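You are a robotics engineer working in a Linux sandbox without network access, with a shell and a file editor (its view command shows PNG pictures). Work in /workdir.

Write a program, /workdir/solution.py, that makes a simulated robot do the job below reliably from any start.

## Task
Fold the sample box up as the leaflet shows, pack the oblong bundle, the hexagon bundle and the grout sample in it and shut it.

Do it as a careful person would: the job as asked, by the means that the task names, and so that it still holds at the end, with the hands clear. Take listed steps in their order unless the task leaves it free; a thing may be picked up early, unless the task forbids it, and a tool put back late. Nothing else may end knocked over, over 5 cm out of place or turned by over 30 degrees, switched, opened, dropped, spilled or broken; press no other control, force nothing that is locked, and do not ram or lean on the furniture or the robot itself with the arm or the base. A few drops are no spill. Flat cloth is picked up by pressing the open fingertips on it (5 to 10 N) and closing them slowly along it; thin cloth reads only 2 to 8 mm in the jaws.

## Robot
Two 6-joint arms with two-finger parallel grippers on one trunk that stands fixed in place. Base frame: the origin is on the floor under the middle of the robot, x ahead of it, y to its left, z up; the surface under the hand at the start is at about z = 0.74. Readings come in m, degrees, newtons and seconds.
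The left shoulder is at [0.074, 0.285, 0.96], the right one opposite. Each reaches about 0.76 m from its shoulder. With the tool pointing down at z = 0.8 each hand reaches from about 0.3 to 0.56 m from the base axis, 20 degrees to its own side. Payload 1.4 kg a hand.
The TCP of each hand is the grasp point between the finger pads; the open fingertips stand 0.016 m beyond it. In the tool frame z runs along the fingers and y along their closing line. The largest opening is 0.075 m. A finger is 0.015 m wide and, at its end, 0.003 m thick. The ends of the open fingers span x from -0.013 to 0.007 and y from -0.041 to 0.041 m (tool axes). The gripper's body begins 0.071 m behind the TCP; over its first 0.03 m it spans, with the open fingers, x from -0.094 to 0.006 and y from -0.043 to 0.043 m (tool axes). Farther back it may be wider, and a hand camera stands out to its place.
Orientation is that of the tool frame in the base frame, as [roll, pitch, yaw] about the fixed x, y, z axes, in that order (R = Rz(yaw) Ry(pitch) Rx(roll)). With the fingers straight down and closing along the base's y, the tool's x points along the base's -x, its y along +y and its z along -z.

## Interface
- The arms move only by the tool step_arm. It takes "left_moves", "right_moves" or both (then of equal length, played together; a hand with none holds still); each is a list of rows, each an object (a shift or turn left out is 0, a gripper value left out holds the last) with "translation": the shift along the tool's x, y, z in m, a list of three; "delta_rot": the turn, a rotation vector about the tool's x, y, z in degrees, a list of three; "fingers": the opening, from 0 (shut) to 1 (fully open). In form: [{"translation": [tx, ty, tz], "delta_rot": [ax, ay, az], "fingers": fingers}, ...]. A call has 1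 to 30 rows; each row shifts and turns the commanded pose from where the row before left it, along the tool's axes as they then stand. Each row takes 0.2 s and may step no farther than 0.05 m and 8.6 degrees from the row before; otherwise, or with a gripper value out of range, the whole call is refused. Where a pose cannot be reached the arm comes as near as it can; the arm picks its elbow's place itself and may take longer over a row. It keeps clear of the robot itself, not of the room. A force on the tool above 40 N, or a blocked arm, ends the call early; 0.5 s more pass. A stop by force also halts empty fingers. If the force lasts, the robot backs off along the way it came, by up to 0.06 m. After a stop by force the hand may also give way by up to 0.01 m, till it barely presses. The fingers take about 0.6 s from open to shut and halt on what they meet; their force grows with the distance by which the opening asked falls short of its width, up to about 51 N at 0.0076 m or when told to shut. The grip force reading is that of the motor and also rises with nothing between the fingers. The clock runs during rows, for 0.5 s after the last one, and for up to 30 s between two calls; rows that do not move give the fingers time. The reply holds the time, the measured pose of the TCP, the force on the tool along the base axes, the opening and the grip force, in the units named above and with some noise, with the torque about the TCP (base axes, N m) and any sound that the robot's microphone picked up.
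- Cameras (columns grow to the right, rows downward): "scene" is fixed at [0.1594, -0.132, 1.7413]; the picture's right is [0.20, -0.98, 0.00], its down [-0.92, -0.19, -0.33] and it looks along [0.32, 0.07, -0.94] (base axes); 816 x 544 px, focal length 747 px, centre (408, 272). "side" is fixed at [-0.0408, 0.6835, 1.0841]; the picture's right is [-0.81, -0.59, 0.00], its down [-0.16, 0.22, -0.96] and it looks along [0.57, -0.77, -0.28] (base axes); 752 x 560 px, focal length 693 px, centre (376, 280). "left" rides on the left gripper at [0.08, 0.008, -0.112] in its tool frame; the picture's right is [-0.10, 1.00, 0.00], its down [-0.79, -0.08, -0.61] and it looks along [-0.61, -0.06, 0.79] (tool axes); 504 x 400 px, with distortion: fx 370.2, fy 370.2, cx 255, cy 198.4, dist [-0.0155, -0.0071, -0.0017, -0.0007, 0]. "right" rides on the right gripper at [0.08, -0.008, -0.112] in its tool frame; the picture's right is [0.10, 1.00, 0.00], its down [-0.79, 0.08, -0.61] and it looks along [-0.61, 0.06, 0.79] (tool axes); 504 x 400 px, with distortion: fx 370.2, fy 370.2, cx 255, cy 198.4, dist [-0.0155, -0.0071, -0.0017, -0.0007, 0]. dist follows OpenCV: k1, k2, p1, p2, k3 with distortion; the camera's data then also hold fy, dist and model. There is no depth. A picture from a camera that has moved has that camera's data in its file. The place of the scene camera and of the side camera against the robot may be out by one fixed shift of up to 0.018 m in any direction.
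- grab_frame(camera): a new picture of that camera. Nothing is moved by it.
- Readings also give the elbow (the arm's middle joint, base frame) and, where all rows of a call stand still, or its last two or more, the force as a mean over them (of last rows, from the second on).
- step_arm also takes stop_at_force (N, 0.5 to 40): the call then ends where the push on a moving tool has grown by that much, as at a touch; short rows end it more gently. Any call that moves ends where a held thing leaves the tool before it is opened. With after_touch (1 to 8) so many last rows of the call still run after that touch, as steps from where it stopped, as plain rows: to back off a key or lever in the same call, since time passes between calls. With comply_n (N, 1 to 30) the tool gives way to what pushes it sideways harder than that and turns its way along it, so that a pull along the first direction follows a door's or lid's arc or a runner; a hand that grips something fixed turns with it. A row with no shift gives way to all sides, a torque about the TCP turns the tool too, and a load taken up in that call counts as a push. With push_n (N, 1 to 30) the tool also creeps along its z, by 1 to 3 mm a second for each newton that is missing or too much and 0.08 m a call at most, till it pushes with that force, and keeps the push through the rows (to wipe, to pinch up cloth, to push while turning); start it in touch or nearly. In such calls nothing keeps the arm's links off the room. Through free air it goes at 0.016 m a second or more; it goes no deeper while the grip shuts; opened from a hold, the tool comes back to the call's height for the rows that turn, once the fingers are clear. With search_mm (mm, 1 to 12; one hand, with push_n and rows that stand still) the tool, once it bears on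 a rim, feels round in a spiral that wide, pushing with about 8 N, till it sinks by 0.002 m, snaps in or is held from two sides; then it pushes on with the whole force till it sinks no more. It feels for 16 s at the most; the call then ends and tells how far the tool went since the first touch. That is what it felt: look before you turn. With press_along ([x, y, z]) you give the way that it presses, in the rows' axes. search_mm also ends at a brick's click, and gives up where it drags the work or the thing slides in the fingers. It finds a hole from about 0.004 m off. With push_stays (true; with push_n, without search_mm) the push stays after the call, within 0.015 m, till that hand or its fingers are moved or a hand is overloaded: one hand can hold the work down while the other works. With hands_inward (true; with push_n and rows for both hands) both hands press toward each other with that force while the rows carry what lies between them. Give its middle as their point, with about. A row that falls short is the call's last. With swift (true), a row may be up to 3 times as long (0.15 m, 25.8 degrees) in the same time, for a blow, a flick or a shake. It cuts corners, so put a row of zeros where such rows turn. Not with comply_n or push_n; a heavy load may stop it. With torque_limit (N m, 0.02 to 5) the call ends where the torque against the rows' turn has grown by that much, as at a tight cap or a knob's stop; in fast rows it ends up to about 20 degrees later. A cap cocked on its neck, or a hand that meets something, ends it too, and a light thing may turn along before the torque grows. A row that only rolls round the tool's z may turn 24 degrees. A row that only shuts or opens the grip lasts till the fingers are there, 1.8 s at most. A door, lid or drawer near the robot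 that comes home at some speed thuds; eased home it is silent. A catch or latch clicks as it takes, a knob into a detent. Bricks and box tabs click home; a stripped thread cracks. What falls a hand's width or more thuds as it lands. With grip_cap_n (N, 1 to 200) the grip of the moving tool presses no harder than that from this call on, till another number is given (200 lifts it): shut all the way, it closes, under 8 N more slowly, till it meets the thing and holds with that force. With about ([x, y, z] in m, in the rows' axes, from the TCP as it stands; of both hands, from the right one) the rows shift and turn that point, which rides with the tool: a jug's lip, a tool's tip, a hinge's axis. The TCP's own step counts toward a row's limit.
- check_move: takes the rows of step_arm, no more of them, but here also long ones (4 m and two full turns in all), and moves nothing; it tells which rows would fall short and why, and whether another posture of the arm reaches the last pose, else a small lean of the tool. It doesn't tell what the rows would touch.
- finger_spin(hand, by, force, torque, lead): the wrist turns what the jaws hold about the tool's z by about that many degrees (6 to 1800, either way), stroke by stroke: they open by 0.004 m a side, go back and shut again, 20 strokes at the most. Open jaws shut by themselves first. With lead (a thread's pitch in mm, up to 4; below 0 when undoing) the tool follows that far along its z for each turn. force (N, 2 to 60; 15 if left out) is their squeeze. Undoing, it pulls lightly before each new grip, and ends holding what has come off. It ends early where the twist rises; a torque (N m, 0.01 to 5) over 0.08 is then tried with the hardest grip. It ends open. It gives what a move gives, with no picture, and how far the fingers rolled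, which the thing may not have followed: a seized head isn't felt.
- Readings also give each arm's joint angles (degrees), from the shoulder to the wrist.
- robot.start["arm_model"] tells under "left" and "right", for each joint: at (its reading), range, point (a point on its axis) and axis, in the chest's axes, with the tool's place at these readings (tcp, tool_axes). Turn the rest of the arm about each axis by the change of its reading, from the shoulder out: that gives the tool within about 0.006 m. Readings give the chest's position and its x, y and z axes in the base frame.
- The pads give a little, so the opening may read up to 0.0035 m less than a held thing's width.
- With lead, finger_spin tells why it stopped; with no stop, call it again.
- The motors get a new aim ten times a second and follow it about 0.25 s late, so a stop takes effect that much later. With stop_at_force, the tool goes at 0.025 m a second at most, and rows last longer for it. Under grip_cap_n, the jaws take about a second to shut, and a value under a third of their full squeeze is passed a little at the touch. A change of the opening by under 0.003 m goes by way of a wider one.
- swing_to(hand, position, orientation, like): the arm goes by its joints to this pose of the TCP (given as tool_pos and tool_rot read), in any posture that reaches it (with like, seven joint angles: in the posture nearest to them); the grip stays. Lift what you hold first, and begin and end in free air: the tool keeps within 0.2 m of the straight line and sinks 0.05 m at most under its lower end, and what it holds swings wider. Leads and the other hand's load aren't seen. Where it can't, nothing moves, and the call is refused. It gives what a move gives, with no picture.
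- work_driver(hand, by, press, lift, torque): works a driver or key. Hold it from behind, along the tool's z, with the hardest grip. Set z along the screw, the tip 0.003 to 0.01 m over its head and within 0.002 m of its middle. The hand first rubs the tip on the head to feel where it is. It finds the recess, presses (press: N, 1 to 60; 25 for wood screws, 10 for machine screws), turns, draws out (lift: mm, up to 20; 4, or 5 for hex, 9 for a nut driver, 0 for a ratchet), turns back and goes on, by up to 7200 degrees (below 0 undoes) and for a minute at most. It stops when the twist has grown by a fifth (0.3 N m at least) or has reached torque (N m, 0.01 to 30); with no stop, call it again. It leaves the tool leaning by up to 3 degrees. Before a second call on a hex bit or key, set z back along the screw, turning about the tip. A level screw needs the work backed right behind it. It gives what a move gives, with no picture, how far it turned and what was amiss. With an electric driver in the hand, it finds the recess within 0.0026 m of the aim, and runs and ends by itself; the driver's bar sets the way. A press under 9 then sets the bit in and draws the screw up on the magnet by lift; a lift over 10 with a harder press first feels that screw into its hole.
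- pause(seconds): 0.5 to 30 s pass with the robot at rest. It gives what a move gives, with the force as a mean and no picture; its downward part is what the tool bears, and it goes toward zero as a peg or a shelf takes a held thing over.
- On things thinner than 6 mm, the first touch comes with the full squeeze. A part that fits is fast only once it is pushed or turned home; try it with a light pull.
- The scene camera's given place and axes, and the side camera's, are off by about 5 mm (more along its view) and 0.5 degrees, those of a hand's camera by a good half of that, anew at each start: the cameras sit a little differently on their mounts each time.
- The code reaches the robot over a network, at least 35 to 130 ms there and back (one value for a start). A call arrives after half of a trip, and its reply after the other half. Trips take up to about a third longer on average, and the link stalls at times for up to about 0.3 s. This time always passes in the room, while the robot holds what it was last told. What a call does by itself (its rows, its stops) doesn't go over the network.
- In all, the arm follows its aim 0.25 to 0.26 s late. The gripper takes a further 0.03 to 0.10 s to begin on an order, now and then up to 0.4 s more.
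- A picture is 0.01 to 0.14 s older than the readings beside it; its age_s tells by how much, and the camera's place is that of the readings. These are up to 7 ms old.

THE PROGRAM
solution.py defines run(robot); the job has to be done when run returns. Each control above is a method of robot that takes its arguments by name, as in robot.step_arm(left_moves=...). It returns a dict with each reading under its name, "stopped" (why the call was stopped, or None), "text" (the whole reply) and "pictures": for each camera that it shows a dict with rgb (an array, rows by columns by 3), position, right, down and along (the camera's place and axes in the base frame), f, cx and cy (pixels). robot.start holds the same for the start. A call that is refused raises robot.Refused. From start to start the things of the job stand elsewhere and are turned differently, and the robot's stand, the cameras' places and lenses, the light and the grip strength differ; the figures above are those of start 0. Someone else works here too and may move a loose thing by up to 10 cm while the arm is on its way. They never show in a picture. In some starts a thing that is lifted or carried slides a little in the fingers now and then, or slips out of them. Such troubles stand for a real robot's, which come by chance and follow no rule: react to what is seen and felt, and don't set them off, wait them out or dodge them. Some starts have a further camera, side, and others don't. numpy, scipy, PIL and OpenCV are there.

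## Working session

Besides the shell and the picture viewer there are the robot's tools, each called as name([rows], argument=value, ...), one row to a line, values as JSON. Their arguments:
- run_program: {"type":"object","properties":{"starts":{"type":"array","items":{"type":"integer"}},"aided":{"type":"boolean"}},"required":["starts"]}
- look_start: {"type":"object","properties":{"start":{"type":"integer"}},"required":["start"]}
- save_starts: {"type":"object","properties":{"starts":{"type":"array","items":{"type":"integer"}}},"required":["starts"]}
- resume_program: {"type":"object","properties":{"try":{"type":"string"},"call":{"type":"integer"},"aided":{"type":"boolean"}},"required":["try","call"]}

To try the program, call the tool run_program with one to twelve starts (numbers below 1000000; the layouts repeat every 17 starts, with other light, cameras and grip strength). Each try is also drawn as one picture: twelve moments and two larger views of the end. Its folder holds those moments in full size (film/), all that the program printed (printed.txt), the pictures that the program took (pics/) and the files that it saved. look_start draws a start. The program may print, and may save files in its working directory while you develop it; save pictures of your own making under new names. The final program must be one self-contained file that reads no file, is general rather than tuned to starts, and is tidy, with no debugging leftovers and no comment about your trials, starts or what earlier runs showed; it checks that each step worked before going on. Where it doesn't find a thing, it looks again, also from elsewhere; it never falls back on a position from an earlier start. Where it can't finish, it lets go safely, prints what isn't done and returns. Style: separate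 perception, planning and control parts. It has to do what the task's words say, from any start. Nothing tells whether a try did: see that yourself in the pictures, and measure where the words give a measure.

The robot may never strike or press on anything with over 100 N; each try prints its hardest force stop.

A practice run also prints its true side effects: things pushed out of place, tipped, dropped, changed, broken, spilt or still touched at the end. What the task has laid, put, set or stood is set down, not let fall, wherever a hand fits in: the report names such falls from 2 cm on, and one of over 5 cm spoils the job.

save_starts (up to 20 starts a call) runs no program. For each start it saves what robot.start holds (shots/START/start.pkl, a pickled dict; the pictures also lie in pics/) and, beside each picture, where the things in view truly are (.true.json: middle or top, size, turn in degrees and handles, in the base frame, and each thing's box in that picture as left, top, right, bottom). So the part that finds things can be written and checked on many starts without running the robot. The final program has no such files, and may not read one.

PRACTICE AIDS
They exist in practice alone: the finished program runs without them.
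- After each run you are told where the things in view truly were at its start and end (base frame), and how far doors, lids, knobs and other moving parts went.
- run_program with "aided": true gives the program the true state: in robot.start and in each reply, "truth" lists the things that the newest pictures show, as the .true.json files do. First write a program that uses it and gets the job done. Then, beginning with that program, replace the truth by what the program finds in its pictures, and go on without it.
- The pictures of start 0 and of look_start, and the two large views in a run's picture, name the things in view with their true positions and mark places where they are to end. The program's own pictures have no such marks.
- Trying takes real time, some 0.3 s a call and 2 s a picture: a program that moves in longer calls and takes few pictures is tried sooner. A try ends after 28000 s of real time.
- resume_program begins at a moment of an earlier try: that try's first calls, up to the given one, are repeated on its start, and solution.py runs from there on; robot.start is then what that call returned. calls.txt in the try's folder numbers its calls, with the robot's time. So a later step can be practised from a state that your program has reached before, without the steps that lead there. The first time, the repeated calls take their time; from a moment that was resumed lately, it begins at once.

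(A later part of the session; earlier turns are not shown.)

```bash
cd /workdir/dev; cat plan.py | sed -n 1,400p
```

```text
# ----------------------------------------------------------------------------- planning: what is in the way

BASES = {"left": np.array([0.06, 0.3, 0.92]), "right": np.array([0.06, -0.3, 0.92])}
FINGER_BALLS = len(finger_balls(0))
HAND_BALLS = FINGER_BALLS + len(BODY)


def block(frame, low, high):
    """A box as six planes (normal, offset)."""
    normals = np.vstack([frame[:3, :3].T, -frame[:3, :3].T])
    return np.column_stack([normals, normals @ frame[:3, 3] + np.r_[high, -np.array(low)]])


TRUNK = block(np.eye(4), (-0.1, -0.45, 0), (0.172, 0.45, 0.895))


def gaps(balls, solids):
    """The least room between each set of balls (..., n, 4) and the solids."""
    if not len(solids):
        return np.ones(balls.shape[:-2])
    planes = np.float32(solids).transpose(1, 0, 2)
    centres = np.float32(balls[..., :3]).reshape(-1, 3)
    beyond = centres @ planes[0, :, :3].T - planes[0, :, 3]
    for plane in planes[1:]:
        np.maximum(beyond, centres @ plane[:, :3].T - plane[:, 3], out=beyond)
    return (beyond.min(1).reshape(balls.shape[:-1]) - balls[..., 3]).min(-1)


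def ball_gaps(sets, others):
    """The least room between each set of balls (..., n, 4) and other balls (m, 4)."""
    a, b = np.float32(sets).reshape(-1, 4), np.float32(others)
    square = (a[:, :3] ** 2).sum(1)[:, None] + (b[:, :3] ** 2).sum(1) - 2 * a[:, :3] @ b[:, :3].T
    return ((np.sqrt(np.maximum(square, 0)) - b[:, 3]).min(1) - a[:, 3]).reshape(sets.shape[:-1]).min(-1)


def shortfall(value, least, ample):
    """A cost that is 0 where the value is ample, 1 where it just does, and endless below."""
    return np.where(value < least, np.inf, np.clip((ample - value) / (ample - least), 0, 1) ** 2)


def is_inside(box, frame):
    return np.abs(apply(inv(box), frame[:3, 3])[:2]).max() < 0.07


class Scene:
    """The arms, the table, the leaflet, the loose things and the box, as the planner takes them."""

    def __init__(self, arms, eye, table, leaflet, things, box, angles, whim=0, bumps=0):
        self.arms, self.eye, self.table, self.leaflet = arms, eye, table, leaflet
        self.things, self.box, self.angles, self.whim, self.loads = things, box, angles, whim, {}
        self.wary = 0.02 * min(bumps, 3)
        deep, wide, high = LEAFLET
        stand = block(leaflet, (0, -wide / 2 - 0.015, 0), (deep, wide / 2 + 0.015, high))
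        for row, x in ((0, deep), (3, 0)):
            normal = leaflet[:3, :3] @ unit([high * np.sign(x - deep / 2), 0, deep / 2])
            stand[row] = [*normal, normal @ apply(leaflet, [x, 0, 0])]
        corner = find_corner(table)
        self.walls = [block(corner, (-0.015, -2, -1), (2, 3, 2)), block(corner, (-3, -2, -1), (2, 0.02, 2))]
        self.fixed = [stand, block(np.eye(4), (-0.1, -0.45, 0.8), (0.172, 0.45, 0.895)), *self.walls]
        self.top = block(np.eye(4), (-1, -2, 0), (2, 2, TABLE))

    def but(self, **changes):
        other = copy.copy(self)
        other.__dict__.update(changes)
        return other

    def on_table(self, points):
        """How far inside the table's outline these points lie."""
        inward = unit(np.roll(self.table, -1, 0) - self.table)[:, ::-1] * [-1, 1]
        return (points[..., :2] @ inward.T - (inward * self.table).sum(1)).min(-1)

    def loose(self):
        """The things that are not in the box."""
        return {name: frame for name, frame in self.things.items() if not is_inside(self.box, frame)}

    def solids(self, angles=None, touched=()):
        """The solids that the fingers must keep off, and those that they may touch."""
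        frames = panel_frames({**self.angles, **(angles or {})})
        parts = {name: block(self.box @ frames[name], [*ring.min(0), 0], [*ring.max(0), CARD])
                 for name, (*_, ring) in PANELS.items()}
        parts.update({name: block(frame, -ITEMS[name] / 2, ITEMS[name] / 2) for name, frame in self.things.items()})
        flat = [name for name in frames if apply(frames[name], at_height(PANELS[name][3], 0))[:, 2].max() < 0.006]
        touched = {*touched, *(flat if "table" in touched else ())}
        parts["table"] = self.top
        return (self.fixed + [solid for name, solid in parts.items() if name not in touched],
                [solid for name, solid in parts.items() if name in touched])

    def balls(self, hand, tools, width):
        parts = [hand_balls(tools, width), arm_balls(self.arms[hand].inverse(tools)[2])]
        return np.concatenate(parts + ([carried(tools, self.loads[hand])] if hand in self.loads else []), 1)

    def room(self, hand, balls, angles=None, touched=()):
        """Room around the fingers and around the rest of the arm."""
        off, met = self.solids(angles, touched)
        trunk = np.concatenate([balls[:, HAND_BALLS:HAND_BALLS + 5], np.tile([*BASES[hand], 0.05], (len(balls), 1, 1))], 1)
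        body = balls[:, FINGER_BALLS:HAND_BALLS]
        own = np.linalg.norm(body[:, :, None, :3] - trunk[:, None, :, :3], axis=3) - body[..., 3:] - trunk[:, None, :, 3]
        rest = np.minimum(gaps(balls[:, FINGER_BALLS:], off + met), own.min((1, 2)) - 0.012)
        return gaps(balls[:, :FINGER_BALLS], off), rest


# ----------------------------------------------------------------------------- planning: choosing how to hold the hands

class Option:
    """One hand's way through a piece of work: its key poses in the box frame and what they were made from."""

    def __init__(self, hand, cost, keys, balls, made_of):
        self.hand, self.cost, self.keys, self.made_of = hand, cost, keys, made_of
        self.balls = self.sweeps = balls


def orientations(tilts, turns=16):
    """Tool axes for fingers that point down, leaning by these angles toward all sides."""
    around = [turn(Z, a) for a in np.arange(turns) * 360 / turns]
    leans = [side @ turn(Y, tilt) @ -Z for tilt in tilts for side in (around if tilt else around[:1])]
    return np.array([aim(along, side @ X) for along in leans for side in around])


def tool_poses(axes, tips, tip=(0, 0, TIP)):
    """Poses with these axes that put a point of the tool at these places."""
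    T = np.zeros((*np.broadcast_shapes(axes.shape[:-2], tips.shape[:-1]), 4, 4))
    T[..., :3, :3], T[..., :3, 3], T[..., 3, 3] = axes, tips - axes @ np.array(tip, float), 1
    return T


def raised(tools, by):
    return shifted(tools, by * Z)


def strain_cost(scene, hand, tools, press):
    """Pressing down needs a command far beyond the hand, which must stay in range and off the robot."""
    arm = scene.arms[hand]
    command = arm.strained(tools, -press * Z)
    way = np.linalg.norm(command[:, :3, 3] - tools[:, :3, 3], axis=1)
    angle = np.degrees(Rot.from_matrix(command[:, :3, :3] @ tools[:, :3, :3].transpose(0, 2, 1)).magnitude())
    room = gaps(carried(command, BODY), [TRUNK])
    return shortfall(-np.maximum(way / 0.125, angle / 23), -1, -0.6) + shortfall(room, 0.005, 0.02 + scene.wary) + \
        shortfall(arm.inverse(command)[1], 1, 6)


def options(scene, keys, checks, cost, made_of, hands=HANDS, count=12, tried=260, press=0.0, pressing=(-1,)):
    """The best and unlike ones among many ways (n, k, 4, 4); checks tell each key's width, creases and contacts.
    After a failed try the scene's whim stirs the costs, so that the next one goes another way."""
    found = []
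    cost = cost + 0.35 * min(scene.whim, 2) * np.random.default_rng(scene.whim).random(len(cost))
    for hand in hands:
        index = np.flatnonzero(np.isfinite(cost))
        tools = scene.box @ keys[index]
        joints, margin, skeleton = scene.arms[hand].inverse(tools)
        joints, shape = joints.reshape(*tools.shape[:2], 6), tools.shape[:2]
        total = cost[index] + shortfall(margin.reshape(shape).min(1, initial=90), 5, 22)
        total[np.abs(np.diff(joints, axis=1)).max((1, 2), initial=0) > 100] = np.inf
        able = np.isfinite(total)
        if press and able.any():
            total[able] += np.max([strain_cost(scene, hand, tools[able, k], press) for k in pressing], 0)
        marks = np.concatenate([tools[:, 1, :3, 3] + tools[:, 1, :3, :3] @ p for p in ([0.08, 0, -0.11], [-0.04, 0, -0.17])], 1)
        best = unlike(total, marks, tried, 0.03)
        if not len(best):
            continue
        balls, fingers, rest = [], [], []
        for k, (width, angles, touched) in enumerate(checks):
            balls.append(scene.balls(hand, tools[best, k], width))
            for values, value in zip((fingers, rest), scene.room(hand, balls[-1], angles, touched)):
                values.append(value)
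        total = total[best] + shortfall(np.min(fingers, 0), 0.002, 0.012) + shortfall(np.min(rest, 0), 0.005, 0.025)
        found += [Option(hand, total[i], keys[index[best[i]]], np.concatenate([b[i] for b in balls]), made_of[index[best[i]]])
                  for i in unlike(total, marks[best], count, 0.05)]
    return sorted(found, key=lambda option: option.cost)


def unlike(cost, marks, count, apart):
    cost, chosen = cost.copy(), []
    while len(chosen) < count and np.isfinite(cost).any():
        chosen.append(int(cost.argmin()))
        cost[((marks - marks[chosen[-1]]) ** 2).sum(1) < apart ** 2] = np.inf
    return np.array(chosen, int)


def best_alone(found):
    return min(((option.cost, option) for option in found), key=lambda plan: plan[0], default=(np.inf, None))


def best_pair(scene, workers, holders, extra=lambda worker, holder: 0.0):
    """The worker and the holder that keep clear of each other at the least cost, with that cost."""
    best = (np.inf, None, None)
    for worker in workers:
        others = [(h, worker.cost + h.cost + extra(worker, h)) for h in holders if h.hand != worker.hand]
        others = [(holder, cost) for holder, cost in others if cost < best[0]]
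        for first in range(0, len(others), 20):
            batch = [(holder, cost) for holder, cost in others[first:first + 20] if cost < best[0]]
            if batch:
                room = ball_gaps(np.array([holder.balls[::2] for holder, _ in batch]), worker.balls[::2])
                for (holder, cost), penalty in zip(batch, 2 * shortfall(room, 0.022 + scene.wary / 2, 0.07 + scene.wary)):
                    best = min(best, (cost + penalty, worker, holder), key=lambda pair: pair[0])
    return best


# ----------------------------------------------------------------------------- planning: folds

HOVER, JAWS, HOLD_PRESS, ROLL_PRESS, NIP_PRESS = 0.085, 0.03, 18.0, 26.0, 27.0
_up = np.arange(0, 60, 1.5)
_thick = 2.3 + 0.16 * _up + 0.21 * np.maximum(_up - 28, 0)
SHUT_FINGERS = np.vstack([np.column_stack([x, side * y, -_up]) for side in (-1, 1)
                          for x, y in ((6.3 + 0.04 * _up, _thick), (-6 - 0.78 * _up, 2.3 + 0.06 * _up))]) / 1000
LEANS = orientations((0, 8, 16, 24, 32, 40))
HOLDS = orientations((0, 12, 24, 36, 45), 12)


def tilt_of(axes):
    return np.degrees(np.arccos(np.clip(-axes[..., 2, 2], -1, 1)))


def leading(axes, way, up):
    """The point of the shut fingers, so far above their lowest, that lies farthest along this way."""
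    points = np.einsum("nij,mj->nmi", axes, SHUT_FINGERS)
    height = points[..., 2] - points[..., 2].min(1, keepdims=True)
    pick = np.where(np.abs(height - up) < 0.0016, points @ way, -1).argmax(1)
    return points[np.arange(len(axes)), pick]


class Fold:
    """A panel that is pushed round or pinched near a place on its free edge."""

    def __init__(self, crease, panel, edge, outward, places, depth=0.014, roll=29):
        self.crease, self.panel, self.places, self.depth, self.roll = crease, panel, places, depth, roll
        self.edge, self.outward = np.array([*edge, 0.0]), np.array([*outward, 0.0])
        self.along = np.abs(np.cross(self.outward, Z))
        self.family = [n for n, carried in zip(PANELS, EDGES.carried_by[crease]) if carried]

    def states(self, now, over, count):
        """The creases as the panel is pushed round; those between it and the pushed edge give a little."""
        start, between = now[self.crease], self.family[1:self.family.index(self.panel) + 1]
        return [{**now, self.crease: x, **{name: now[name] + 11 * min((x - start) / 15, 1) for name in between}}
                for x in np.linspace(start, over, count)]

    def corner(self, angles, place):
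        return apply(panel_frames(angles)[self.panel], self.edge + np.multiply.outer(place, self.along))

    def berth(self, angles):
        """How far outside the edge the fingers come down, and from how high: the lid's flap may hang over it."""
        edge = self.corner(angles, 0.0)
        end = FOLDS["flap"].corner(angles, 0.0) if self.panel == "lid" else edge
        return 0.011 + 1.3 * max((end - edge) @ self.outward + 0.006 * (self.panel == "lid"), 0), max(end[2] + 0.025, HOVER)

    def at_edge(self, axes, angles, place, depth):
        """Fingertip places that bring the fingers' side against the edge, with their end this far below it."""
        corner = self.corner(angles, place)
        return corner - (1 - self.along) * leading(axes, -self.outward, min(depth, max(corner[..., 2].min() - 0.001, 0)))

    def on_face(self, axes, angles, place, depth, tips=None):
        """Fingertip places that touch the outer face; or, for given places, how deep they would sink into it."""
        frame, ring = panel_frames(angles)[self.panel], PANELS[self.panel][3]
        spot = self.edge - depth * self.outward + np.multiply.outer(place, self.along) if tips is None else \
            apply(inv(frame), tips)
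        points = np.einsum("nij,mj->nmi", frame[:3, :3].T @ axes, SHUT_FINGERS) + spot[:, None]
        over = ((points[..., :2] > ring.min(0) + 0.001) & (points[..., :2] < ring.max(0) - 0.001)).all(2)
        over &= (points - self.edge) @ self.outward < -0.001
        sunk = np.where(over, points[..., 2], -1).max(1)
        return apply(frame, spot - sunk[:, None] * Z) if tips is None else sunk

    def tips(self, axes, angles, place, depth):
        """Fingertip places that touch the panel without sliding on it as it turns."""
        face = self.on_face(axes, angles, place, depth)
        if (panel_frames(angles)[self.panel][:3, :3] @ self.outward) @ self.outward < -0.2:
            return face
        edge = self.at_edge(axes, angles, place, depth)
        return np.where((self.on_face(axes, angles, place, depth, edge) > 0.001)[:, None], face, edge)

    def normal(self, angles):
        return panel_frames(angles)[self.panel][:3, 2]

    def ramp(self, axes):
        """By how many degrees the fingers' leading side slopes up under a low edge."""
        low, high = (leading(axes, -self.outward, up) for up in (0.006, 0.02))
        return np.degrees(np.arctan2((high - low) @ self.outward, 0.014))

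    def push(self, angles, rest, ramp):
        """The force that holds the panel at these angles, no steeper than friction on the fingers allows."""
        way, steepest = self.normal(angles), np.radians(ramp + 20)
        if way[2] > np.sin(steepest):
            way = np.sin(steepest) * Z - np.cos(steepest) * self.outward
        frames, (_, point, axis, _) = panel_frames(angles), PANELS[self.crease]
        arm = apply(frames[self.panel], self.edge - self.depth / 2 * self.outward) - apply(frames[self.crease], [*point, 0])
        lever = np.cross(arm, way) @ frames[self.crease][:3, :3] @ axis
        return way * crease_moment(self.crease, angles[self.crease], rest) / max(lever, 0.02)


FOLDS = {"flap": Fold("flap", "flap", (0, FLAP_END), (0, 1), (-0.045, 0, 0.045)),
         "front": Fold("front", "inner", (0, INNER_END), (0, -1), (-0.015, 0.015), 0.016, 34),
         "back": Fold("back", "lid", (0, FLAP_V + CARD / 2), (0, 1), (-0.05, 0, 0.05), 0.022)}
for _side, _s in (("near", -1), ("far", 1)):
    FOLDS[_side] = Fold(_side, _side, (_s * (HALF_U + WALL), 0), (_s, 0), (-0.055, 0, 0.055), 0.016)
    _name = _side + " wing"
    FOLDS[_name] = Fold(_name, _name, (_s * WING_END, 0), (_s, 0), (0.2, 0.225, 0.248), 0.012)
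    for _name, _t in ((_side + " front ear", -1), (_side + " back ear", 1)):
        FOLDS[_name] = Fold(_name, _name, (_s * 0.141, 0), (_s, 0), (_t * 0.108, _t * 0.116))


def holders(scene, spots, states, workers):
    """Ways for the workers' other hand to press the box onto the table at one of these places."""
    hands = [hand for hand in HANDS if any(worker.hand != hand for worker in workers)]
    spots = at_height(spots, CARD)
    spots = spots[scene.on_table(apply(scene.box, spots)) > 0.02]
    axes, tips = np.repeat(HOLDS, len(spots), 0), np.tile(spots, (len(HOLDS), 1))
    lowest = np.repeat(np.einsum("nj,mj->nm", HOLDS[:, 2], SHUT_FINGERS).min(1), len(spots))
    down = tool_poses(axes, tips - lowest[:, None] * Z)
    keys = np.stack([raised(down, HOVER)] + [down] * len(states), 1)
    checks = [(0, None, ())] + [(0, angles, ("table",)) for angles in states]
    found = options(scene, keys, checks, (tilt_of(axes) / 45) ** 2, tips, hands, count=90, tried=320, press=HOLD_PRESS)
    for option in found:
        strained = scene.arms[option.hand].strained(scene.box @ option.keys[1:2], -HOLD_PRESS * Z)
        option.balls = np.vstack([option.balls[:2 * len(option.balls) // len(checks)],
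                                  scene.balls(option.hand, strained, 0)[0, FINGER_BALLS:]])
    return found


def straddling(axes, outward, inner_tips, roll, width):
    """Open hands across a crease, rolled inward about the fingertip that stands inside it."""
    axes = turn(np.cross(outward, Z), roll) @ axes
    inner = -np.sign(axes[..., 1] @ outward)[..., None] * axes[..., 1] * width / 2 + TIP * axes[..., 2]
    return tool_poses(axes, inner_tips + 0.0062 * np.abs(axes[..., 2:, 0]) * Z - inner, (0, 0, 0))


def plan_lift(scene, crease):
    """A hand that stands across the panel's crease, nips its cut edge and rolls it up.
    The nip holds best where the fingertip's square corner is its lowest and meets the edge first."""
    fold = FOLDS[crease]
    stances = [(s, yaw, lean) for s in (-1, 1) for yaw in (8, 2, 15) for lean in (7, 13, 19, 25, 31, 0, -7, -14)]
    level = np.array([aim(-Z, s * fold.along - np.tan(np.radians(yaw)) * fold.outward) @ turn(Y, -lean) for s, yaw, lean in stances])
    places = np.linspace(fold.places[0], fold.places[-1], 5)
    axes = np.repeat(level, len(places), 0)
    tips = fold.edge + (0.006 - OPEN) * fold.outward + np.outer(np.tile(places, len(level)), fold.along) + CARD * Z
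    keys = np.stack([straddling(axes, fold.outward, tips, roll, OPEN) for roll in (-3, -3, fold.roll / 2, fold.roll)], 1)
    keys[:, 0, 2, 3] += HOVER
    cost = np.repeat([(lean / 30) ** 2 + abs(yaw - 8) / 20 + 0.9 * (lean <= 0) for _, yaw, lean in stances], len(places))
    cost += shortfall(scene.on_table(apply(scene.box, tips)), 0.015, 0.03)
    checks = [(OPEN, None, ())] + [(OPEN, None, ["table", *fold.family])] * 3
    return best_alone(options(scene, keys, checks, cost, tips, count=1, press=NIP_PRESS - 1, pressing=(1, -1)))


def grid(us, vs):
    return np.array([(u, v) for u in us for v in vs])


def pushers(scene, fold, states):
    """Shut hands that push a panel through these states."""
    cost = (tilt_of(LEANS) / 45) ** 2 + shortfall(fold.ramp(LEANS), -12, 14)
    leans, cost = LEANS[np.isfinite(cost)], cost[np.isfinite(cost)]
    axes, place = np.repeat(leans, len(fold.places), 0), np.tile(fold.places, len(leans))
    tips = np.stack([fold.tips(axes, state, place, fold.depth) for state in states], 1)
    outside, above = fold.berth(states[0])
    start = tips[:, 0] + outside * fold.outward
    keys = tool_poses(axes[:, None], np.concatenate([start[:, None], start[:, None], tips], 1))
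    keys[:, 0, 2, 3] += np.maximum(above - start[:, 2], 0.04)
    checks = [(0, None, ())] + [(0, state, ["table", *fold.family]) for state in states[:1] + states]
    return options(scene, keys, checks, np.repeat(cost, len(fold.places)), place)


def plan_fold(scene, crease, states):
    """A worker that pushes the panel through these states, and a holder."""
    fold = FOLDS[crease]
    workers = pushers(scene, fold, states)
    if "wing" in crease or crease == "flap":
        spots = grid((-0.048, -0.02, 0.02, 0.048), (0.178, 0.2, 0.225))
    else:
        spots = grid((-0.05, -0.025, 0, 0.025, 0.05), (-0.042, -0.03) if crease == "back" else (-0.055, -0.025, 0, 0.03, 0.06))
    spots = spots[((at_height(spots, 0) - fold.edge) @ fold.outward > -0.18) | (crease in ("front", "back"))]
    held = holders(scene, spots, [states[0], states[len(states) // 2], states[-1]], workers)
    return best_pair(scene, workers, held, lambda worker, holder: 2 * float(
        shortfall(-abs(holder.made_of @ fold.along - worker.made_of), -0.065, -0.01)))


def is_flat(angles, crease, least=0.0115):
    """Whether a panel's edge lies too low for a finger to get under it."""
    return FOLDS[crease].corner(angles, 0.0)[2] < least


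def folding_cost(scene, crease, over):
    lift = plan_lift(scene, crease)[0] if is_flat(scene.angles, crease) else 0.0
    lifted = {**scene.angles, crease: max(scene.angles[crease], 14)}
    return lift + plan_fold(scene, crease, FOLDS[crease].states(lifted, over, 5))[0] if np.isfinite(lift) else lift


def pinching(axes, frame, spot):
    """Tool poses that hold a panel's spot between the fingertips, with these axes in the flat blank."""
    return frame @ tool_poses(axes, spot + CARD / 2 * Z)


def plan_pinch(scene, crease, states, jaws=JAWS, twist=np.eye(4), shifts=(), pitches=range(-36, 37, 9), count=12):
    """Hands that come down over a standing panel, perhaps askew, and hold it through these states or shifts of the box."""
    fold, depth = FOLDS[crease], 0.02
    grips = np.array([aim(-fold.outward, s * fold.along) @ turn(Y, pitch) for s in (-1, 1) for pitch in pitches])
    axes, place = np.repeat(grips, len(fold.places), 0), np.tile(fold.places, len(grips))
    spots = fold.edge - depth * fold.outward + np.outer(place, fold.along)
    first, *frames = [panel_frames({**scene.angles, **state})[fold.panel] for state in [{}] + states]
    keys = np.stack([pinching(axes, first @ twist, spots + out * fold.outward) for out in (depth + 0.025, 0)] +
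                    [pinching(axes, frame, spots) for frame in frames + [shift @ first for shift in shifts]], 1)
    met = [crease] + [name for name in fold.family if scene.angles[name] < 20]
```

```bash
cd /workdir/dev; cat plan.py | sed -n 400,800p
```

```text
    met = [crease] + [name for name in fold.family if scene.angles[name] < 20]
    checks = [(jaws, None, ()), (jaws, None, met)] + [(CARD, state, met) for state in states]
    checks += [(JAWS, None, PANELS)] * len(shifts)
    return options(scene, keys, checks, (axes[:, :, 2] @ fold.along) ** 2, list(zip(axes, spots)), count=count)


def ear_states(ear, first, goal, count):
    """An ear swings round while its side leans out enough to keep it off the floor."""
    return [{ear: angle, PANELS[ear][0]: 87} for angle in np.linspace(first, goal, count)]


def plan_ear(scene, ear):
    """A worker that pinches an ear and turns it, a holder, how far ahead of the ear the jaws start, and their goal."""
    fold, best = FOLDS[ear], (np.inf, None, None, 0, 0)
    spots = grid((-0.05, 0, 0.05), (-0.165, -0.11, -0.055, 0, 0.055, 0.11, 0.165))
    for goal, lead in ((150, 0), (150, 22), (150, 44), (135, 22)):
        dearer = lead / 60 + (150 - goal) / 12
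        states = ear_states(ear, scene.angles[ear] + lead, goal, 5)
        twist = about(fold.edge + np.mean(fold.places) * fold.along + CARD / 2 * Z, PANELS[ear][2], lead)
        workers = plan_pinch(scene, ear, states, ear_jaws(lead), twist, pitches=range(-20, 21, 5))
        if workers and workers[0].cost + dearer < best[0]:
            cost, worker, holder = best_pair(scene, workers, holders(scene, spots, states[::2], workers), lambda worker, holder: float(
                shortfall(-np.linalg.norm(holder.made_of[:2] - worker.keys[4][:2, 3]), -0.35, -0.15)))
            best = min(best, (cost + dearer, worker, holder, lead, goal), key=lambda plan: plan[0])
    return best


def ear_jaws(lead):
    return JAWS + 0.0007 * lead


def plan_slide(scene, goal):
    """A hand that pinches a standing wall and slides the box to this pose."""
    shifts = [inv(scene.box) @ blend(scene.box, goal, share) for share in (0.5, 1)]
    return best_alone(option for wall in ("near", "far") if scene.angles[wall] > 55
                      for option in plan_pinch(scene, wall, [{}], shifts=shifts, count=1))


def lifting_states(now, count):
    """The lid is lifted by its flap, which opens a little so that the hand need not lean so far."""
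    return [{**now, "back": now["back"] + (52 - now["back"]) * share, "lid": now["lid"] + 10 * min(3 * share, 1),
             "flap": now["flap"] - 6 * share} for share in np.linspace(0, 1, count)]


def plan_lid_lift(scene):
    """A worker that pinches the flap and lifts the lid by it, and a holder."""
    states = lifting_states(scene.angles, 3)
    workers = plan_pinch(scene, "flap", states)
    return best_pair(scene, workers, holders(scene, grid((-0.04, 0, 0.04), (-0.02, 0.015, 0.05)), states[::2], workers),
                     lambda worker, holder: 6 * (0.05 - holder.made_of[1]))


RAISED, LOWERED = {"back": 56, "lid": 24}, {"back": 90, "lid": 66}
TUCK_REACH, TUCK_GRIP = 0.033, 0.028


def raising_states(now, count):
    """The back wall comes upright, and the lid is bent on till it will stay standing."""
    first = FOLDS["back"].states(now, 90, count)
    return first + [{**first[-1], "lid": angle} for angle in np.linspace(first[-1]["lid"], 40, count)[1:]]


def plan_raise(scene):
    return best_alone(pushers(scene, FOLDS["back"], raising_states(scene.angles, 2)))


def tuck_stations(level, place, start):
    """Three lists of stations (poses, opening, force, creases) for an open hand astride the flap's crease: its rear finger
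    pulls the lid over, its fore finger bends the flap in behind the front wall, and the rear one presses the lid home."""

    def station(angles, fore=None, bending=False):
        state = {**start, **angles}
        frames = panel_frames(state)
        corner, rear = apply(frames["lid"], [(0, FLAP_V, 0), (0, FLAP_V - TUCK_REACH, 0)])
        rear[1], force = max(rear[1], corner[1]), 1.4 * frames["lid"][:3, 2]
        if bending:
            fore = apply(frames["flap"], [0, FLAP_V + TUCK_GRIP, 0])
            force = force + 0.6 * frames["flap"][:3, 2] * crease_moment("flap", state["flap"], start["flap"]) / TUCK_GRIP
        line = OPEN * Y if fore is None else rear - fore
        width, lean = np.linalg.norm(line), np.degrees(np.arctan2(line[2], line[1]))
        return straddling(level, -Y, rear + np.outer(place, X), -lean, width), width, force, state

    tucked = start["lid"] > 74 and start["back"] > 74
    press = [station({"back": 90, "lid": lid, "flap": 92}, np.array([0, v, z])) for lid, v, z in
             ((80, -0.085, 0.061), (85, -0.1, 0.062), (91, -0.1, 0.056))]
    if tucked:
        return [station({}), station({"back": 89})], [], press
    bent = max(start["lid"], min(start["lid"] + 6, LOWERED["lid"]))
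    pull = [station({"back": start["back"] + share * (90 - start["back"]), "lid": start["lid"] + share * (bent - start["lid"])})
            for share in np.linspace(0, 1, 5)]
    pull += [station({"back": 90, "lid": lid}) for lid in np.linspace(bent, LOWERED["lid"], 5)[1:]]
    tuck = [station({**LOWERED, "flap": flap}, bending=True) for flap in np.linspace(start["flap"] - 8, 110, 6)]
    return pull, tuck + [station({"back": 90, "lid": lid, "flap": 110}, bending=True) for lid in (72, 78)], press


def plan_tuck(scene):
    """A worker that shuts the lid with its flap tucked in, and a holder that backs the box meanwhile."""
    stances = [(s, pitch, place) for s in (-1, 1) for pitch in range(-28, 29, 7) for place in (-0.03, 0, 0.03)]
    level = np.array([aim(-Z, s * X) @ turn(Y, pitch) for s, pitch, _ in stances])
    place = np.array([place for *_, place in stances])
    pull, tuck, press = tuck_stations(level, place, scene.angles)
    stations = [pull[0], pull[0], pull[len(pull) // 2], pull[-1], (tuck or press)[-1], press[-1]]
    keys = np.stack([tools for tools, *_ in stations], 1)
    keys[:, :2, :3, 3] += [(0, 0.006, 0.065), (0, 0.006, 0)]
    checks = [(OPEN, None, ())] + [(width, state, ("lid", "flap", "near wing", "far wing", *CHAIN)) for _, width, _, state in stations[1:]]
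    workers = options(scene, keys, checks, (tilt_of(level) / 50) ** 2 + 6 * np.abs(place), list(zip(level, place)))
    for worker in workers:
        worker.sweeps, worker.balls = worker.balls, worker.balls[len(worker.balls) // 2:]
    wall, lowered = Fold("back", "back", (0, LID_V), (0, 1), (-0.03, 0, 0.03)), scene.but(angles={**scene.angles, **LOWERED})
    axes, place = np.repeat(HOLDS, len(wall.places), 0), np.tile(wall.places, len(HOLDS))
    against = tool_poses(axes, wall.on_face(axes, lowered.angles, place, 0.016))
    apart = shifted(against, 0.014 * Y)
    checks = [(0, None, ()), (0, None, ()), (0, None, ("back", "lid", "near back ear", "far back ear", "near wing", "far wing"))]
    stops = options(lowered, np.stack([raised(apart, 0.05), apart, against], 1), checks, (tilt_of(axes) / 60) ** 2, place, count=60)
    return best_pair(scene, workers, stops, lambda worker, holder: 25 * abs(holder.made_of - worker.made_of[1]))


def shutting_cost(scene):
    return plan_raise(scene)[0] + plan_tuck(scene.but(angles={**scene.angles, **RAISED}))[0]


CHAIN, LATCHED = ("front", "top", "inner"), {"front": 89.5, "top": 89, "inner": 90}
ROLL_LEAN, ROLL_REACH, RAIL = 22, 0.03, np.array([-0.09, 0, -0.07])
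PRESSING = ((65, 14, 12), (80, 18, 13), (90, 22, 14), (90, 45, 15), (90, 68, 17))
# The creases' angles, the hand's lean, the slack of its outer finger, and how far the inner one has slid on.
TUCKING = (((89, 85, 20), 22, 0.014, 0), ((89, 85, 36), 22, 0.006, 0.15), ((89, 84, 50), 20, 0.001, 0.37),
           ((90, 83, 62), 14, 0, 0.63), ((90, 82, 74), 8, 0, 0.85), ((90, 81, 88), 2, 0, 1), ((90, 80, 98), 0, 0, 1))


def roll_stations(level, place, start):
    """Stations (poses, opening, force, creases): the leading fingertip presses the inner wall over the ears, close to
    its crease so that the top strip bends first, then slides down it while the other finger backs the front wall."""
    fold, first, tucking = FOLDS["front"], [start[name] for name in CHAIN], []
    curled, upright = start["inner"] > 45, level @ turn(Y, -20)
    for angles, lean, slack, slid in TUCKING:
        state, reach = {**start, **dict(zip(CHAIN, angles))}, ROLL_REACH + slid * (0.038 - ROLL_REACH)
        frames, closing, slope = panel_frames(state), turn(X, lean) @ Y, np.radians(sum(angles) - 180)
        tips = apply(frames["inner"], [0, INNER_V - reach, 0] + np.outer(place, X))
        from_knee, normal = tips[0] - apply(frames["front"], [0, TOP_V, 0]), frames["front"][:3, 2]
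        width = max(from_knee @ closing, from_knee @ normal / (closing @ normal)) + slack * (not curled)
        force = np.array([0, 2.5 - 2 * slid, -0.22 / reach * (np.cos(slope) + 0.5 * np.sin(slope))])
        axes = upright @ turn(Y, 14 * slid)
        tucking.append((straddling(axes, fold.outward, tips, -lean, width), width, force, state))
    leaning, width, leading = turn(X, ROLL_LEAN) @ upright, OPEN if curled else tucking[0][1], []
    aside = np.sign(leaning[:, 1:2, 1]) * leaning[:, :, 1] * width / 2
    if curled:
        for share in np.linspace(0, 1, 5):
            state = {**start, "front": start["front"] + share * (90 - start["front"])}
            frame = panel_frames(state)["front"]
            tips = apply(frame, [0, TOP_V + 0.012, 0] + np.outer(place, X))
            tips[:, 1] = np.minimum(tips[:, 1], apply(frame, [0, TOP_V, 0])[1] + 0.002)
            leading.append((tool_poses(leaning, tips + aside), width, 4.5 * share * Y, state))
        over = straddling(upright, fold.outward, tips + 0.05 * turn(X, 38) @ Y, -38, 0.05)
        return leading + [(over, 0.05, 4.5 * Y, state)] + [station for station in tucking if sum(station[3][name] for name in CHAIN) > 100 + sum(first[1:])]
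    for angles in (first, *(angles for angles in PRESSING if sum(angles) > sum(first) + 6)):
        state = {**start, **dict(zip(CHAIN, angles))}
        force = (fold.normal(state) - 0.2 * Z + 0.15 * Y) * np.clip((sum(angles) - sum(first)) / 12, 0, 0.2 / (ROLL_REACH + 0.007))
        force *= np.clip((sum(angles) - 60) / 85, 0.45, 1)
        tips = fold.on_face(leaning, state, place, INNER_V - INNER_END - ROLL_REACH)
        leading.append((tool_poses(leaning, tips - aside), width, force, state))
    return leading + tucking


def bearing(level, place):
    """Hands that straddle the rolled wall with their body's rail on its ridge."""
    rail = np.outer(place + level[:, 0] @ (RAIL - TIP * Z), X) + [0, -EAR_V, WALL + CARD]
    return tool_poses(level, rail, RAIL)


def plan_roll(scene):
    """A worker that rolls the front wall and ends up bearing on its ridge, and a holder."""
    fold = FOLDS["front"]
    stances = [(s, pitch, s * place) for s in (-1, 1) for pitch in (21, 24, 27) for place in (0.015, 0.028, 0.04)]
    level = np.array([aim(-Z, s * X) @ turn(Y, pitch) for s, pitch, _ in stances])
    place = np.array([place for *_, place in stances])
    stations = roll_stations(level, place, scene.angles)
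    stations = [stations[i] for i in (0, 0, 2, 4, 6, -4, -1, -1)]
    keys = np.stack([tools for tools, *_ in stations], 1)
    keys[:, -1] = bearing(level, place)
    keys[:, :, :3, 3] += [(0, -0.034, 0.045), (0, -0.014, 0), NONE, NONE, NONE, 0.005 * Z, 0.015 * Z, 0.04 * Z]
    touched = [*fold.family, "near front ear", "far front ear"]
    checks = [(stations[0][1], None, ())] + [(width, state, touched) for _, width, _, state in stations[1:]]
    workers = options(scene, keys, checks, (tilt_of(level) / 60) ** 2, list(zip(level, place)), press=ROLL_PRESS)
    spots = grid((-0.045, -0.02, 0, 0.02, 0.045), (0.02, 0.04, 0.055))
    held = holders(scene, spots, [stations[1][3], stations[4][3]], workers)
    return best_pair(scene, workers, held, lambda worker, holder: float(shortfall(-abs(holder.made_of[0] - worker.made_of[1]), -0.11, -0.03)))


# ----------------------------------------------------------------------------- planning: where the box is to stand

STANDS = np.array([(x, y, yaw) for x in np.arange(0.29, 0.48, 0.02) for y in np.arange(-0.16, 0.21, 0.03)
                   for yaw in range(-30, 61, 10)])
STAND_SCALE = np.array([1.6, 1.0, 0.0035])
# Stands (x, y, yaw) at which both arms reach a piece of work well; the search for one begins near them.
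HANDY = {"near": [(0.41, 0.02, 20), (0.39, 0.03, 40)], "far": [(0.33, 0.02, 20), (0.36, 0.03, 40), (0.33, 0.02, -15)],
         "near front ear": [(0.37, 0.02, 10), (0.4, 0.03, 40)], "far front ear": [(0.36, 0.0, 5), (0.35, -0.08, 35)],
         "near back ear": [(0.38, 0.03, 0), (0.43, 0.06, 20)], "far back ear": [(0.37, 0.04, 5), (0.38, 0.07, 20)],
         "front": [(0.38, 0.01, 0), (0.35, 0.05, 20), (0.39, 0.0, 40)], "roll": [(0.36, -0.02, 5), (0.34, -0.02, 20)],
         "near wing": [(0.43, -0.07, 0), (0.39, -0.14, -10)], "far wing": [(0.41, -0.05, 20), (0.43, 0.0, 40)],
         "flap": [(0.4, -0.06, 0), (0.42, -0.04, 20)], "lid": [(0.39, -0.07, 0), (0.39, 0.0, -15)],
         "back": [(0.41, -0.07, 5), (0.41, 0.0, 20)], "shut": [(0.38, -0.11, 10), (0.38, -0.04, 35)], "pack": [(0.38, -0.04, 20)]}


def standing(stands):
    stands = np.atleast_2d(stands)
    return tool_poses(Rot.from_euler("z", stands[:, 2:], degrees=True).as_matrix(), at_height(stands[:, :2], TABLE), (0, 0, 0))


def stand_of(box):
    return np.array([*box[:2, 3], rotvec(box[:3, :3])[2]])


def free_slides(scene, goals):
    """Which of these stands the box reaches in a straight slide, well on the table and clear of all that is on it."""
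    frames = np.array(list(panel_frames(scene.angles).values()))[EDGES.panel[::5]]
    rim = np.einsum("nij,nj->ni", frames[:, :3, :3], at_height(EDGES.point[::5], CARD)) + frames[:, :3, 3]
    feet = at_height(np.vstack([oblong(0.15, 0.13), [(0, 0.2 * (scene.angles["back"] < 10))]]), 0)
    solids = scene.fixed + [block(frame, -ITEMS[name] / 2, ITEMS[name] / 2) for name, frame in scene.loose().items()]

    def rooms(stands):
        edge = carried(standing(stands), at_height(rim, 0.002))
        borne = scene.on_table(carried(standing(stands), at_height(feet, 0))).min(1)
        return np.stack([gaps(edge, solids), borne, edge[..., 0].min(1) - 0.06], 1)

    here = stand_of(scene.box)
    free = np.flatnonzero((rooms(goals) > 0.018).all(1))
    for share in (0.12, 0.25, 0.4, 0.6, 0.8):
        free = free[(rooms(here + share * (goals[free] - here)) > np.minimum(rooms(here) - 0.002, 0.014)).all(1)] if len(free) else free
    return np.isin(np.arange(len(goals)), free)


def plan_stand(scene, work, cost_of, good, tried=16):
    """The stand to slide the box to for a piece of work, or None if it does as well where it is."""
    best = (cost_of(scene), None)
    if best[0] < good + 0.5 or max(scene.angles["near"], scene.angles["far"]) < 55:
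        return None
    apart = lambda stand: np.linalg.norm((STANDS - stand) * STAND_SCALE, axis=1)
    order = np.min([apart(stand) + 0.02 * k for k, stand in enumerate(HANDY[work])], 0) + 0.12 * apart(stand_of(scene.box))
    order[~free_slides(scene, STANDS)] = np.inf
    for k, stand in enumerate(STANDS[unlike(order, STANDS * STAND_SCALE, tried, 0.045)]):
        cost = cost_of(scene.but(box=standing(stand)[0]))
        if cost + 0.5 < best[0]:
            best = (cost + 0.5, stand)
        if best[0] < good + 0.5 + 0.12 * k:
            break
    return best[1]


# ----------------------------------------------------------------------------- planning: the loose things

GRIP_TURNS = {"oblong bundle": 2, "hexagon bundle": 6, "grout sample": 18}
SLOT_V = {"oblong bundle": 0.01, "hexagon bundle": 0.04, "grout sample": -0.023}
WORK_MIDDLE = np.array([0.38, 0.0])


def grasps(name):
    """Open hands around a thing, in its own frame, and what each costs."""
    count, height = GRIP_TURNS[name], ITEMS[name][2]
    axes = np.array([turn(Z, 360 * k / count) @ turn(X, roll) @ aim(-Z, X) @ turn(Y, pitch)
                     for k in range(count) for pitch in range(-49, 36, 7) for roll in (-8, 0, 8)])
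    tips = np.outer(0.005 + np.abs(axes[:, 2, :2]) @ [0.0062, OPEN / 2], Z)
    middle = axes @ [-0.39, 0, -1]
    tips -= middle * [1, 1, 0] * (0.55 * height - tips[:, 2:]) / middle[:, 2:]
    return tool_poses(axes, tips - height / 2 * Z), (tilt_of(axes) / 50) ** 2 + 6 * np.abs(axes[:, 2, 1])


def drawn_back(tools):
    return raised(tools @ pose(p=-0.03 * Z), 0.025)


def plan_carry(scene, name, goals, dear, height):
    """A hand that picks a thing up, and its way of setting it down at the best of these poses (in the box frame)."""
    holds, cost = grasps(name)
    tools = inv(scene.box) @ scene.things[name] @ holds
    checks = [(OPEN, None, ()), (OPEN, None, ("table", name))]
    best, ajar = (np.inf, None, None), ITEMS[name][1] + 0.009
    for pick in options(scene, np.stack([drawn_back(tools), tools], 1), checks, cost, holds, count=10):
        if pick.cost < best[0]:
            down = goals @ pick.made_of
            keys = np.stack([raised(down, height), raised(down, 0.03), down], 1)
            clear = [(ajar, None, (name,))] * 2 + [(ajar, None, ("table", name))]
            cost, put = best_alone(options(scene, keys, clear, dear, goals, [pick.hand], count=1, tried=60))
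            best = min(best, (pick.cost + cost, pick, put), key=lambda plan: plan[0])
    return best


def plan_parking(scene, name):
    """Carry a thing out of the way of the folding, to where a hand can take it straight from above."""
    spots = GRID[::6, ::6].reshape(-1, 3) + ITEMS[name][2] / 2 * Z
    others = scene.but(things={k: frame for k, frame in scene.things.items() if k != name})
    reach = np.min([np.linalg.norm(spots[:, :2] - base[:2], axis=1) for base in BASES.values()], 0)
    radius = ITEMS[name][0] / 2
    cost = 3 * shortfall(np.linalg.norm(spots[:, :2] - WORK_MIDDLE, axis=1), 0.2, 0.46) + shortfall(-reach, -0.55, -0.43)
    cost += shortfall(reach, 0.25, 0.32) + shortfall(scene.on_table(spots), radius + 0.02, radius + 0.08) + (spots[:, 1] > 0)
    cost += shortfall(gaps(at_height(spots, radius)[:, None], others.solids()[0][:-1]), 0.02, 0.06)
    cost += shortfall(gaps(at_height(spots, 0)[:, None], scene.walls), 0.07, 0.11)
    index = unlike(cost, spots, 8, 0.05)
    if not len(index):
        return np.inf, None, None
    goals = np.array([pose(turn(Z, yaw), spots[i]) for i in index for yaw in range(0, 360, 20)])
    return plan_carry(scene, name, inv(scene.box) @ goals, np.repeat(cost[index], 18), 0.045)


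def plan_packing(scene, name):
    """Carry a thing into the box: the oblong bundle along one side, the two others along the other one."""
    packed = [apply(inv(scene.box), frame[:3, 3])[0] * (1 if (k == name or "oblong bundle" not in (k, name)) else -1)
              for k, frame in scene.things.items() if k != name and k not in scene.loose()]
    yaws = (90, 270) if name == "oblong bundle" else range(0, 360, 10)
    goals = np.array([pose(turn(Z, yaw), [0.036 * side, SLOT_V[name], CARD + ITEMS[name][2] / 2])
                      for side in (np.sign(packed[:1]) if packed else (-1, 1)) for yaw in yaws])
    return plan_carry(scene, name, goals, np.zeros(len(goals)), 0.075)


# ----------------------------------------------------------------------------- planning: looking, and ways through free air

IN_SIGHT = unit([0, -0.15, 1])
OUTLOOKS = np.array([turn(Z, azimuth) @ turn(Y, elevation) @ aim(X, -Y) @ turn(Z, roll) for azimuth in range(0, 360, 15)
                     for elevation in (30, 42, 54, 68, 82) for roll in (-50, -25, 0, 25, 50)])


def plan_watch(scene, hand, mount, target, now, avoid=None, tried=(), distance=0.33):
    """A pose from which the hand's camera sees the target, clear of other balls, of poses tried before and of the
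    scene camera's view; failing that, one in which the hand is out of the way and only turned toward it."""
    scales, own = np.repeat([0.8, 1.0, 1.25, 1.5, 1.8], len(OUTLOOKS)), np.sign(BASES[hand][1])
    axes = np.tile(OUTLOOKS, (5, 1, 1))
    watching = tool_poses(axes, target - distance * scales[:, None] * (axes @ IN_SIGHT), (0, 0, 0)) @ inv(mount)
    resting = np.array([pose(turn(Z, yaw) @ aim(-Z, -X), (x, own * y, z)) for yaw in range(-100, 101, 25) for x in (0.26, 0.33, 0.4)
                        for y in (0.2, 0.27, 0.34, 0.45, 0.55) for z in (0.9, 1.0, 1.08)])
    cameras = resting @ mount
    astray = np.arccos((unit(target - cameras[:, :3, 3]) * (cameras[:, :3, :3] @ IN_SIGHT)).sum(1))
    sight = np.array([[*(target + s * (scene.eye - target)), 0.1 * (1 - s)] for s in np.arange(0.1, 0.6, 0.06)])
    best = (np.inf, None)
    for tools, cost in ((watching, np.abs(scales - 1)), (resting, 2.4 + 1.5 * np.minimum(astray, 1))):
        joints, margin, skeleton = scene.arms[hand].inverse(tools)
        cost = cost + shortfall(margin, 8, 25) + np.abs(joints - scene.arms[hand].inverse(now)[0]).max(1) / 150
        cost += shortfall(tools[:, 2, 3] - TABLE, 0.075, 0.12) + (tilt_of(tools) / 60) ** 2
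        cost += shortfall(tools[:, 0, 3], 0.22, 0.28) + shortfall(tools[:, 1, 3] * own, -0.02, 0.1)
        cost += shortfall(gaps(arm_balls(skeleton), scene.walls), 0.015, 0.03)
        cost += sum(3 * np.exp(-np.square((tools - old) @ mount[:, 3]).sum(1) / 0.15 ** 2) for old in tried)
        index = unlike(cost, np.column_stack([(tools @ mount)[:, :3, 3], tools[:, :3, 3]]), 250, 0.05)
        if not len(index):
            continue
        balls = scene.balls(hand, tools[index], OPEN)
        cost = cost[index] + shortfall(np.minimum(*scene.room(hand, balls)), 0.015, 0.05)
        cost += np.clip(-ball_gaps(balls[:, FINGER_BALLS:], sight) / 0.1, 0, None)
        if avoid is not None:
            cost += 12 * shortfall(ball_gaps(balls[:, ::2], avoid[::2]), 0.04, 0.2)
        best = min(best, (cost.min(), tools[index[cost.argmin()]]), key=lambda choice: choice[0])
    return best[1]


def plan_travel(scene, now, goals, widths, random):
    """Some routes, each of equally long lists of poses, that take the hands to their goals clear of everything."""
    joints = {h: [scene.arms[h].inverse(T)[0][0] for T in (now[h], goals.get(h, now[h]))] for h in HANDS}

    def sample(ways):
        stations = [dict(zip(HANDS, pair)) for pair in zip(*(ways[h] for h in HANDS))]
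        tools = {h: [now[h]] for h in HANDS}
        for a, b in zip(stations, stations[1:]):
            count = int(max(np.abs(a[h] - b[h]).max() for h in HANDS) / 5) + 1
            for h in HANDS:
                tools[h] += [scene.arms[h].forward(a[h] + (b[h] - a[h]) * (i + 1) / count) for i in range(count)]
        return {h: np.array(tools[h]) for h in HANDS}

    def room(tools):
        balls = {h: scene.balls(h, tools[h], widths[h]) for h in HANDS}
        between = np.array([ball_gaps(a[::2], b[::2]) for a, b in zip(*balls.values())]) - 0.025 - scene.wary
        rooms = [between] + [value for h in HANDS for value in scene.room(h, balls[h])]
        return min((values - min(0.02, values[0] - 0.003, values[-1] - 0.003)).min() for values in rooms)

    def detour(h, spread):
        a, b = joints[h]
        out = np.sign(BASES[h][1]) * np.sign(scene.arms[h].axis[0, 2])
        via = (a + b) / 2 + spread * (np.array([22 * out, -14, -2, 8, 0, 0]) + random.normal(size=6) * [18, 12, 14, 18, 20, 30])
        return np.clip(via, *(scene.arms[h].range + [10, -10]).T)

    tight, given = [], 0
    for attempt in range(120):
        (a, b), (c, d) = joints.values()
        if attempt < 3:
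            ways = [([a, b], [c, d]), ([a, b, b], [c, c, d]), ([a, a, b], [c, d, d])][attempt]
        else:
            u, v = (detour(h, min(0.3 + attempt / 40, 1.5)) for h in HANDS)
            ways = [([a, u, b], [c, v, d]), ([a, u, u, b], [c, c, d, d]), ([a, a, b, b], [c, v, v, d]),
                    ([a, u, b], [c, (c + d) / 2, d]), ([a, (a + b) / 2, b], [c, v, d])][attempt % 5]
        tools = sample(dict(zip(HANDS, ways)))
        spare, route = room(tools), {h: list(tools[h][1:]) for h in HANDS}
        if spare >= 0:
            yield route
            given += 1
            if given == 6:
                return
        elif spare > -0.012:
            tight.append((spare, route))
    yield from (route for _, route in sorted(tight, key=lambda pair: -pair[0])[:4])
```

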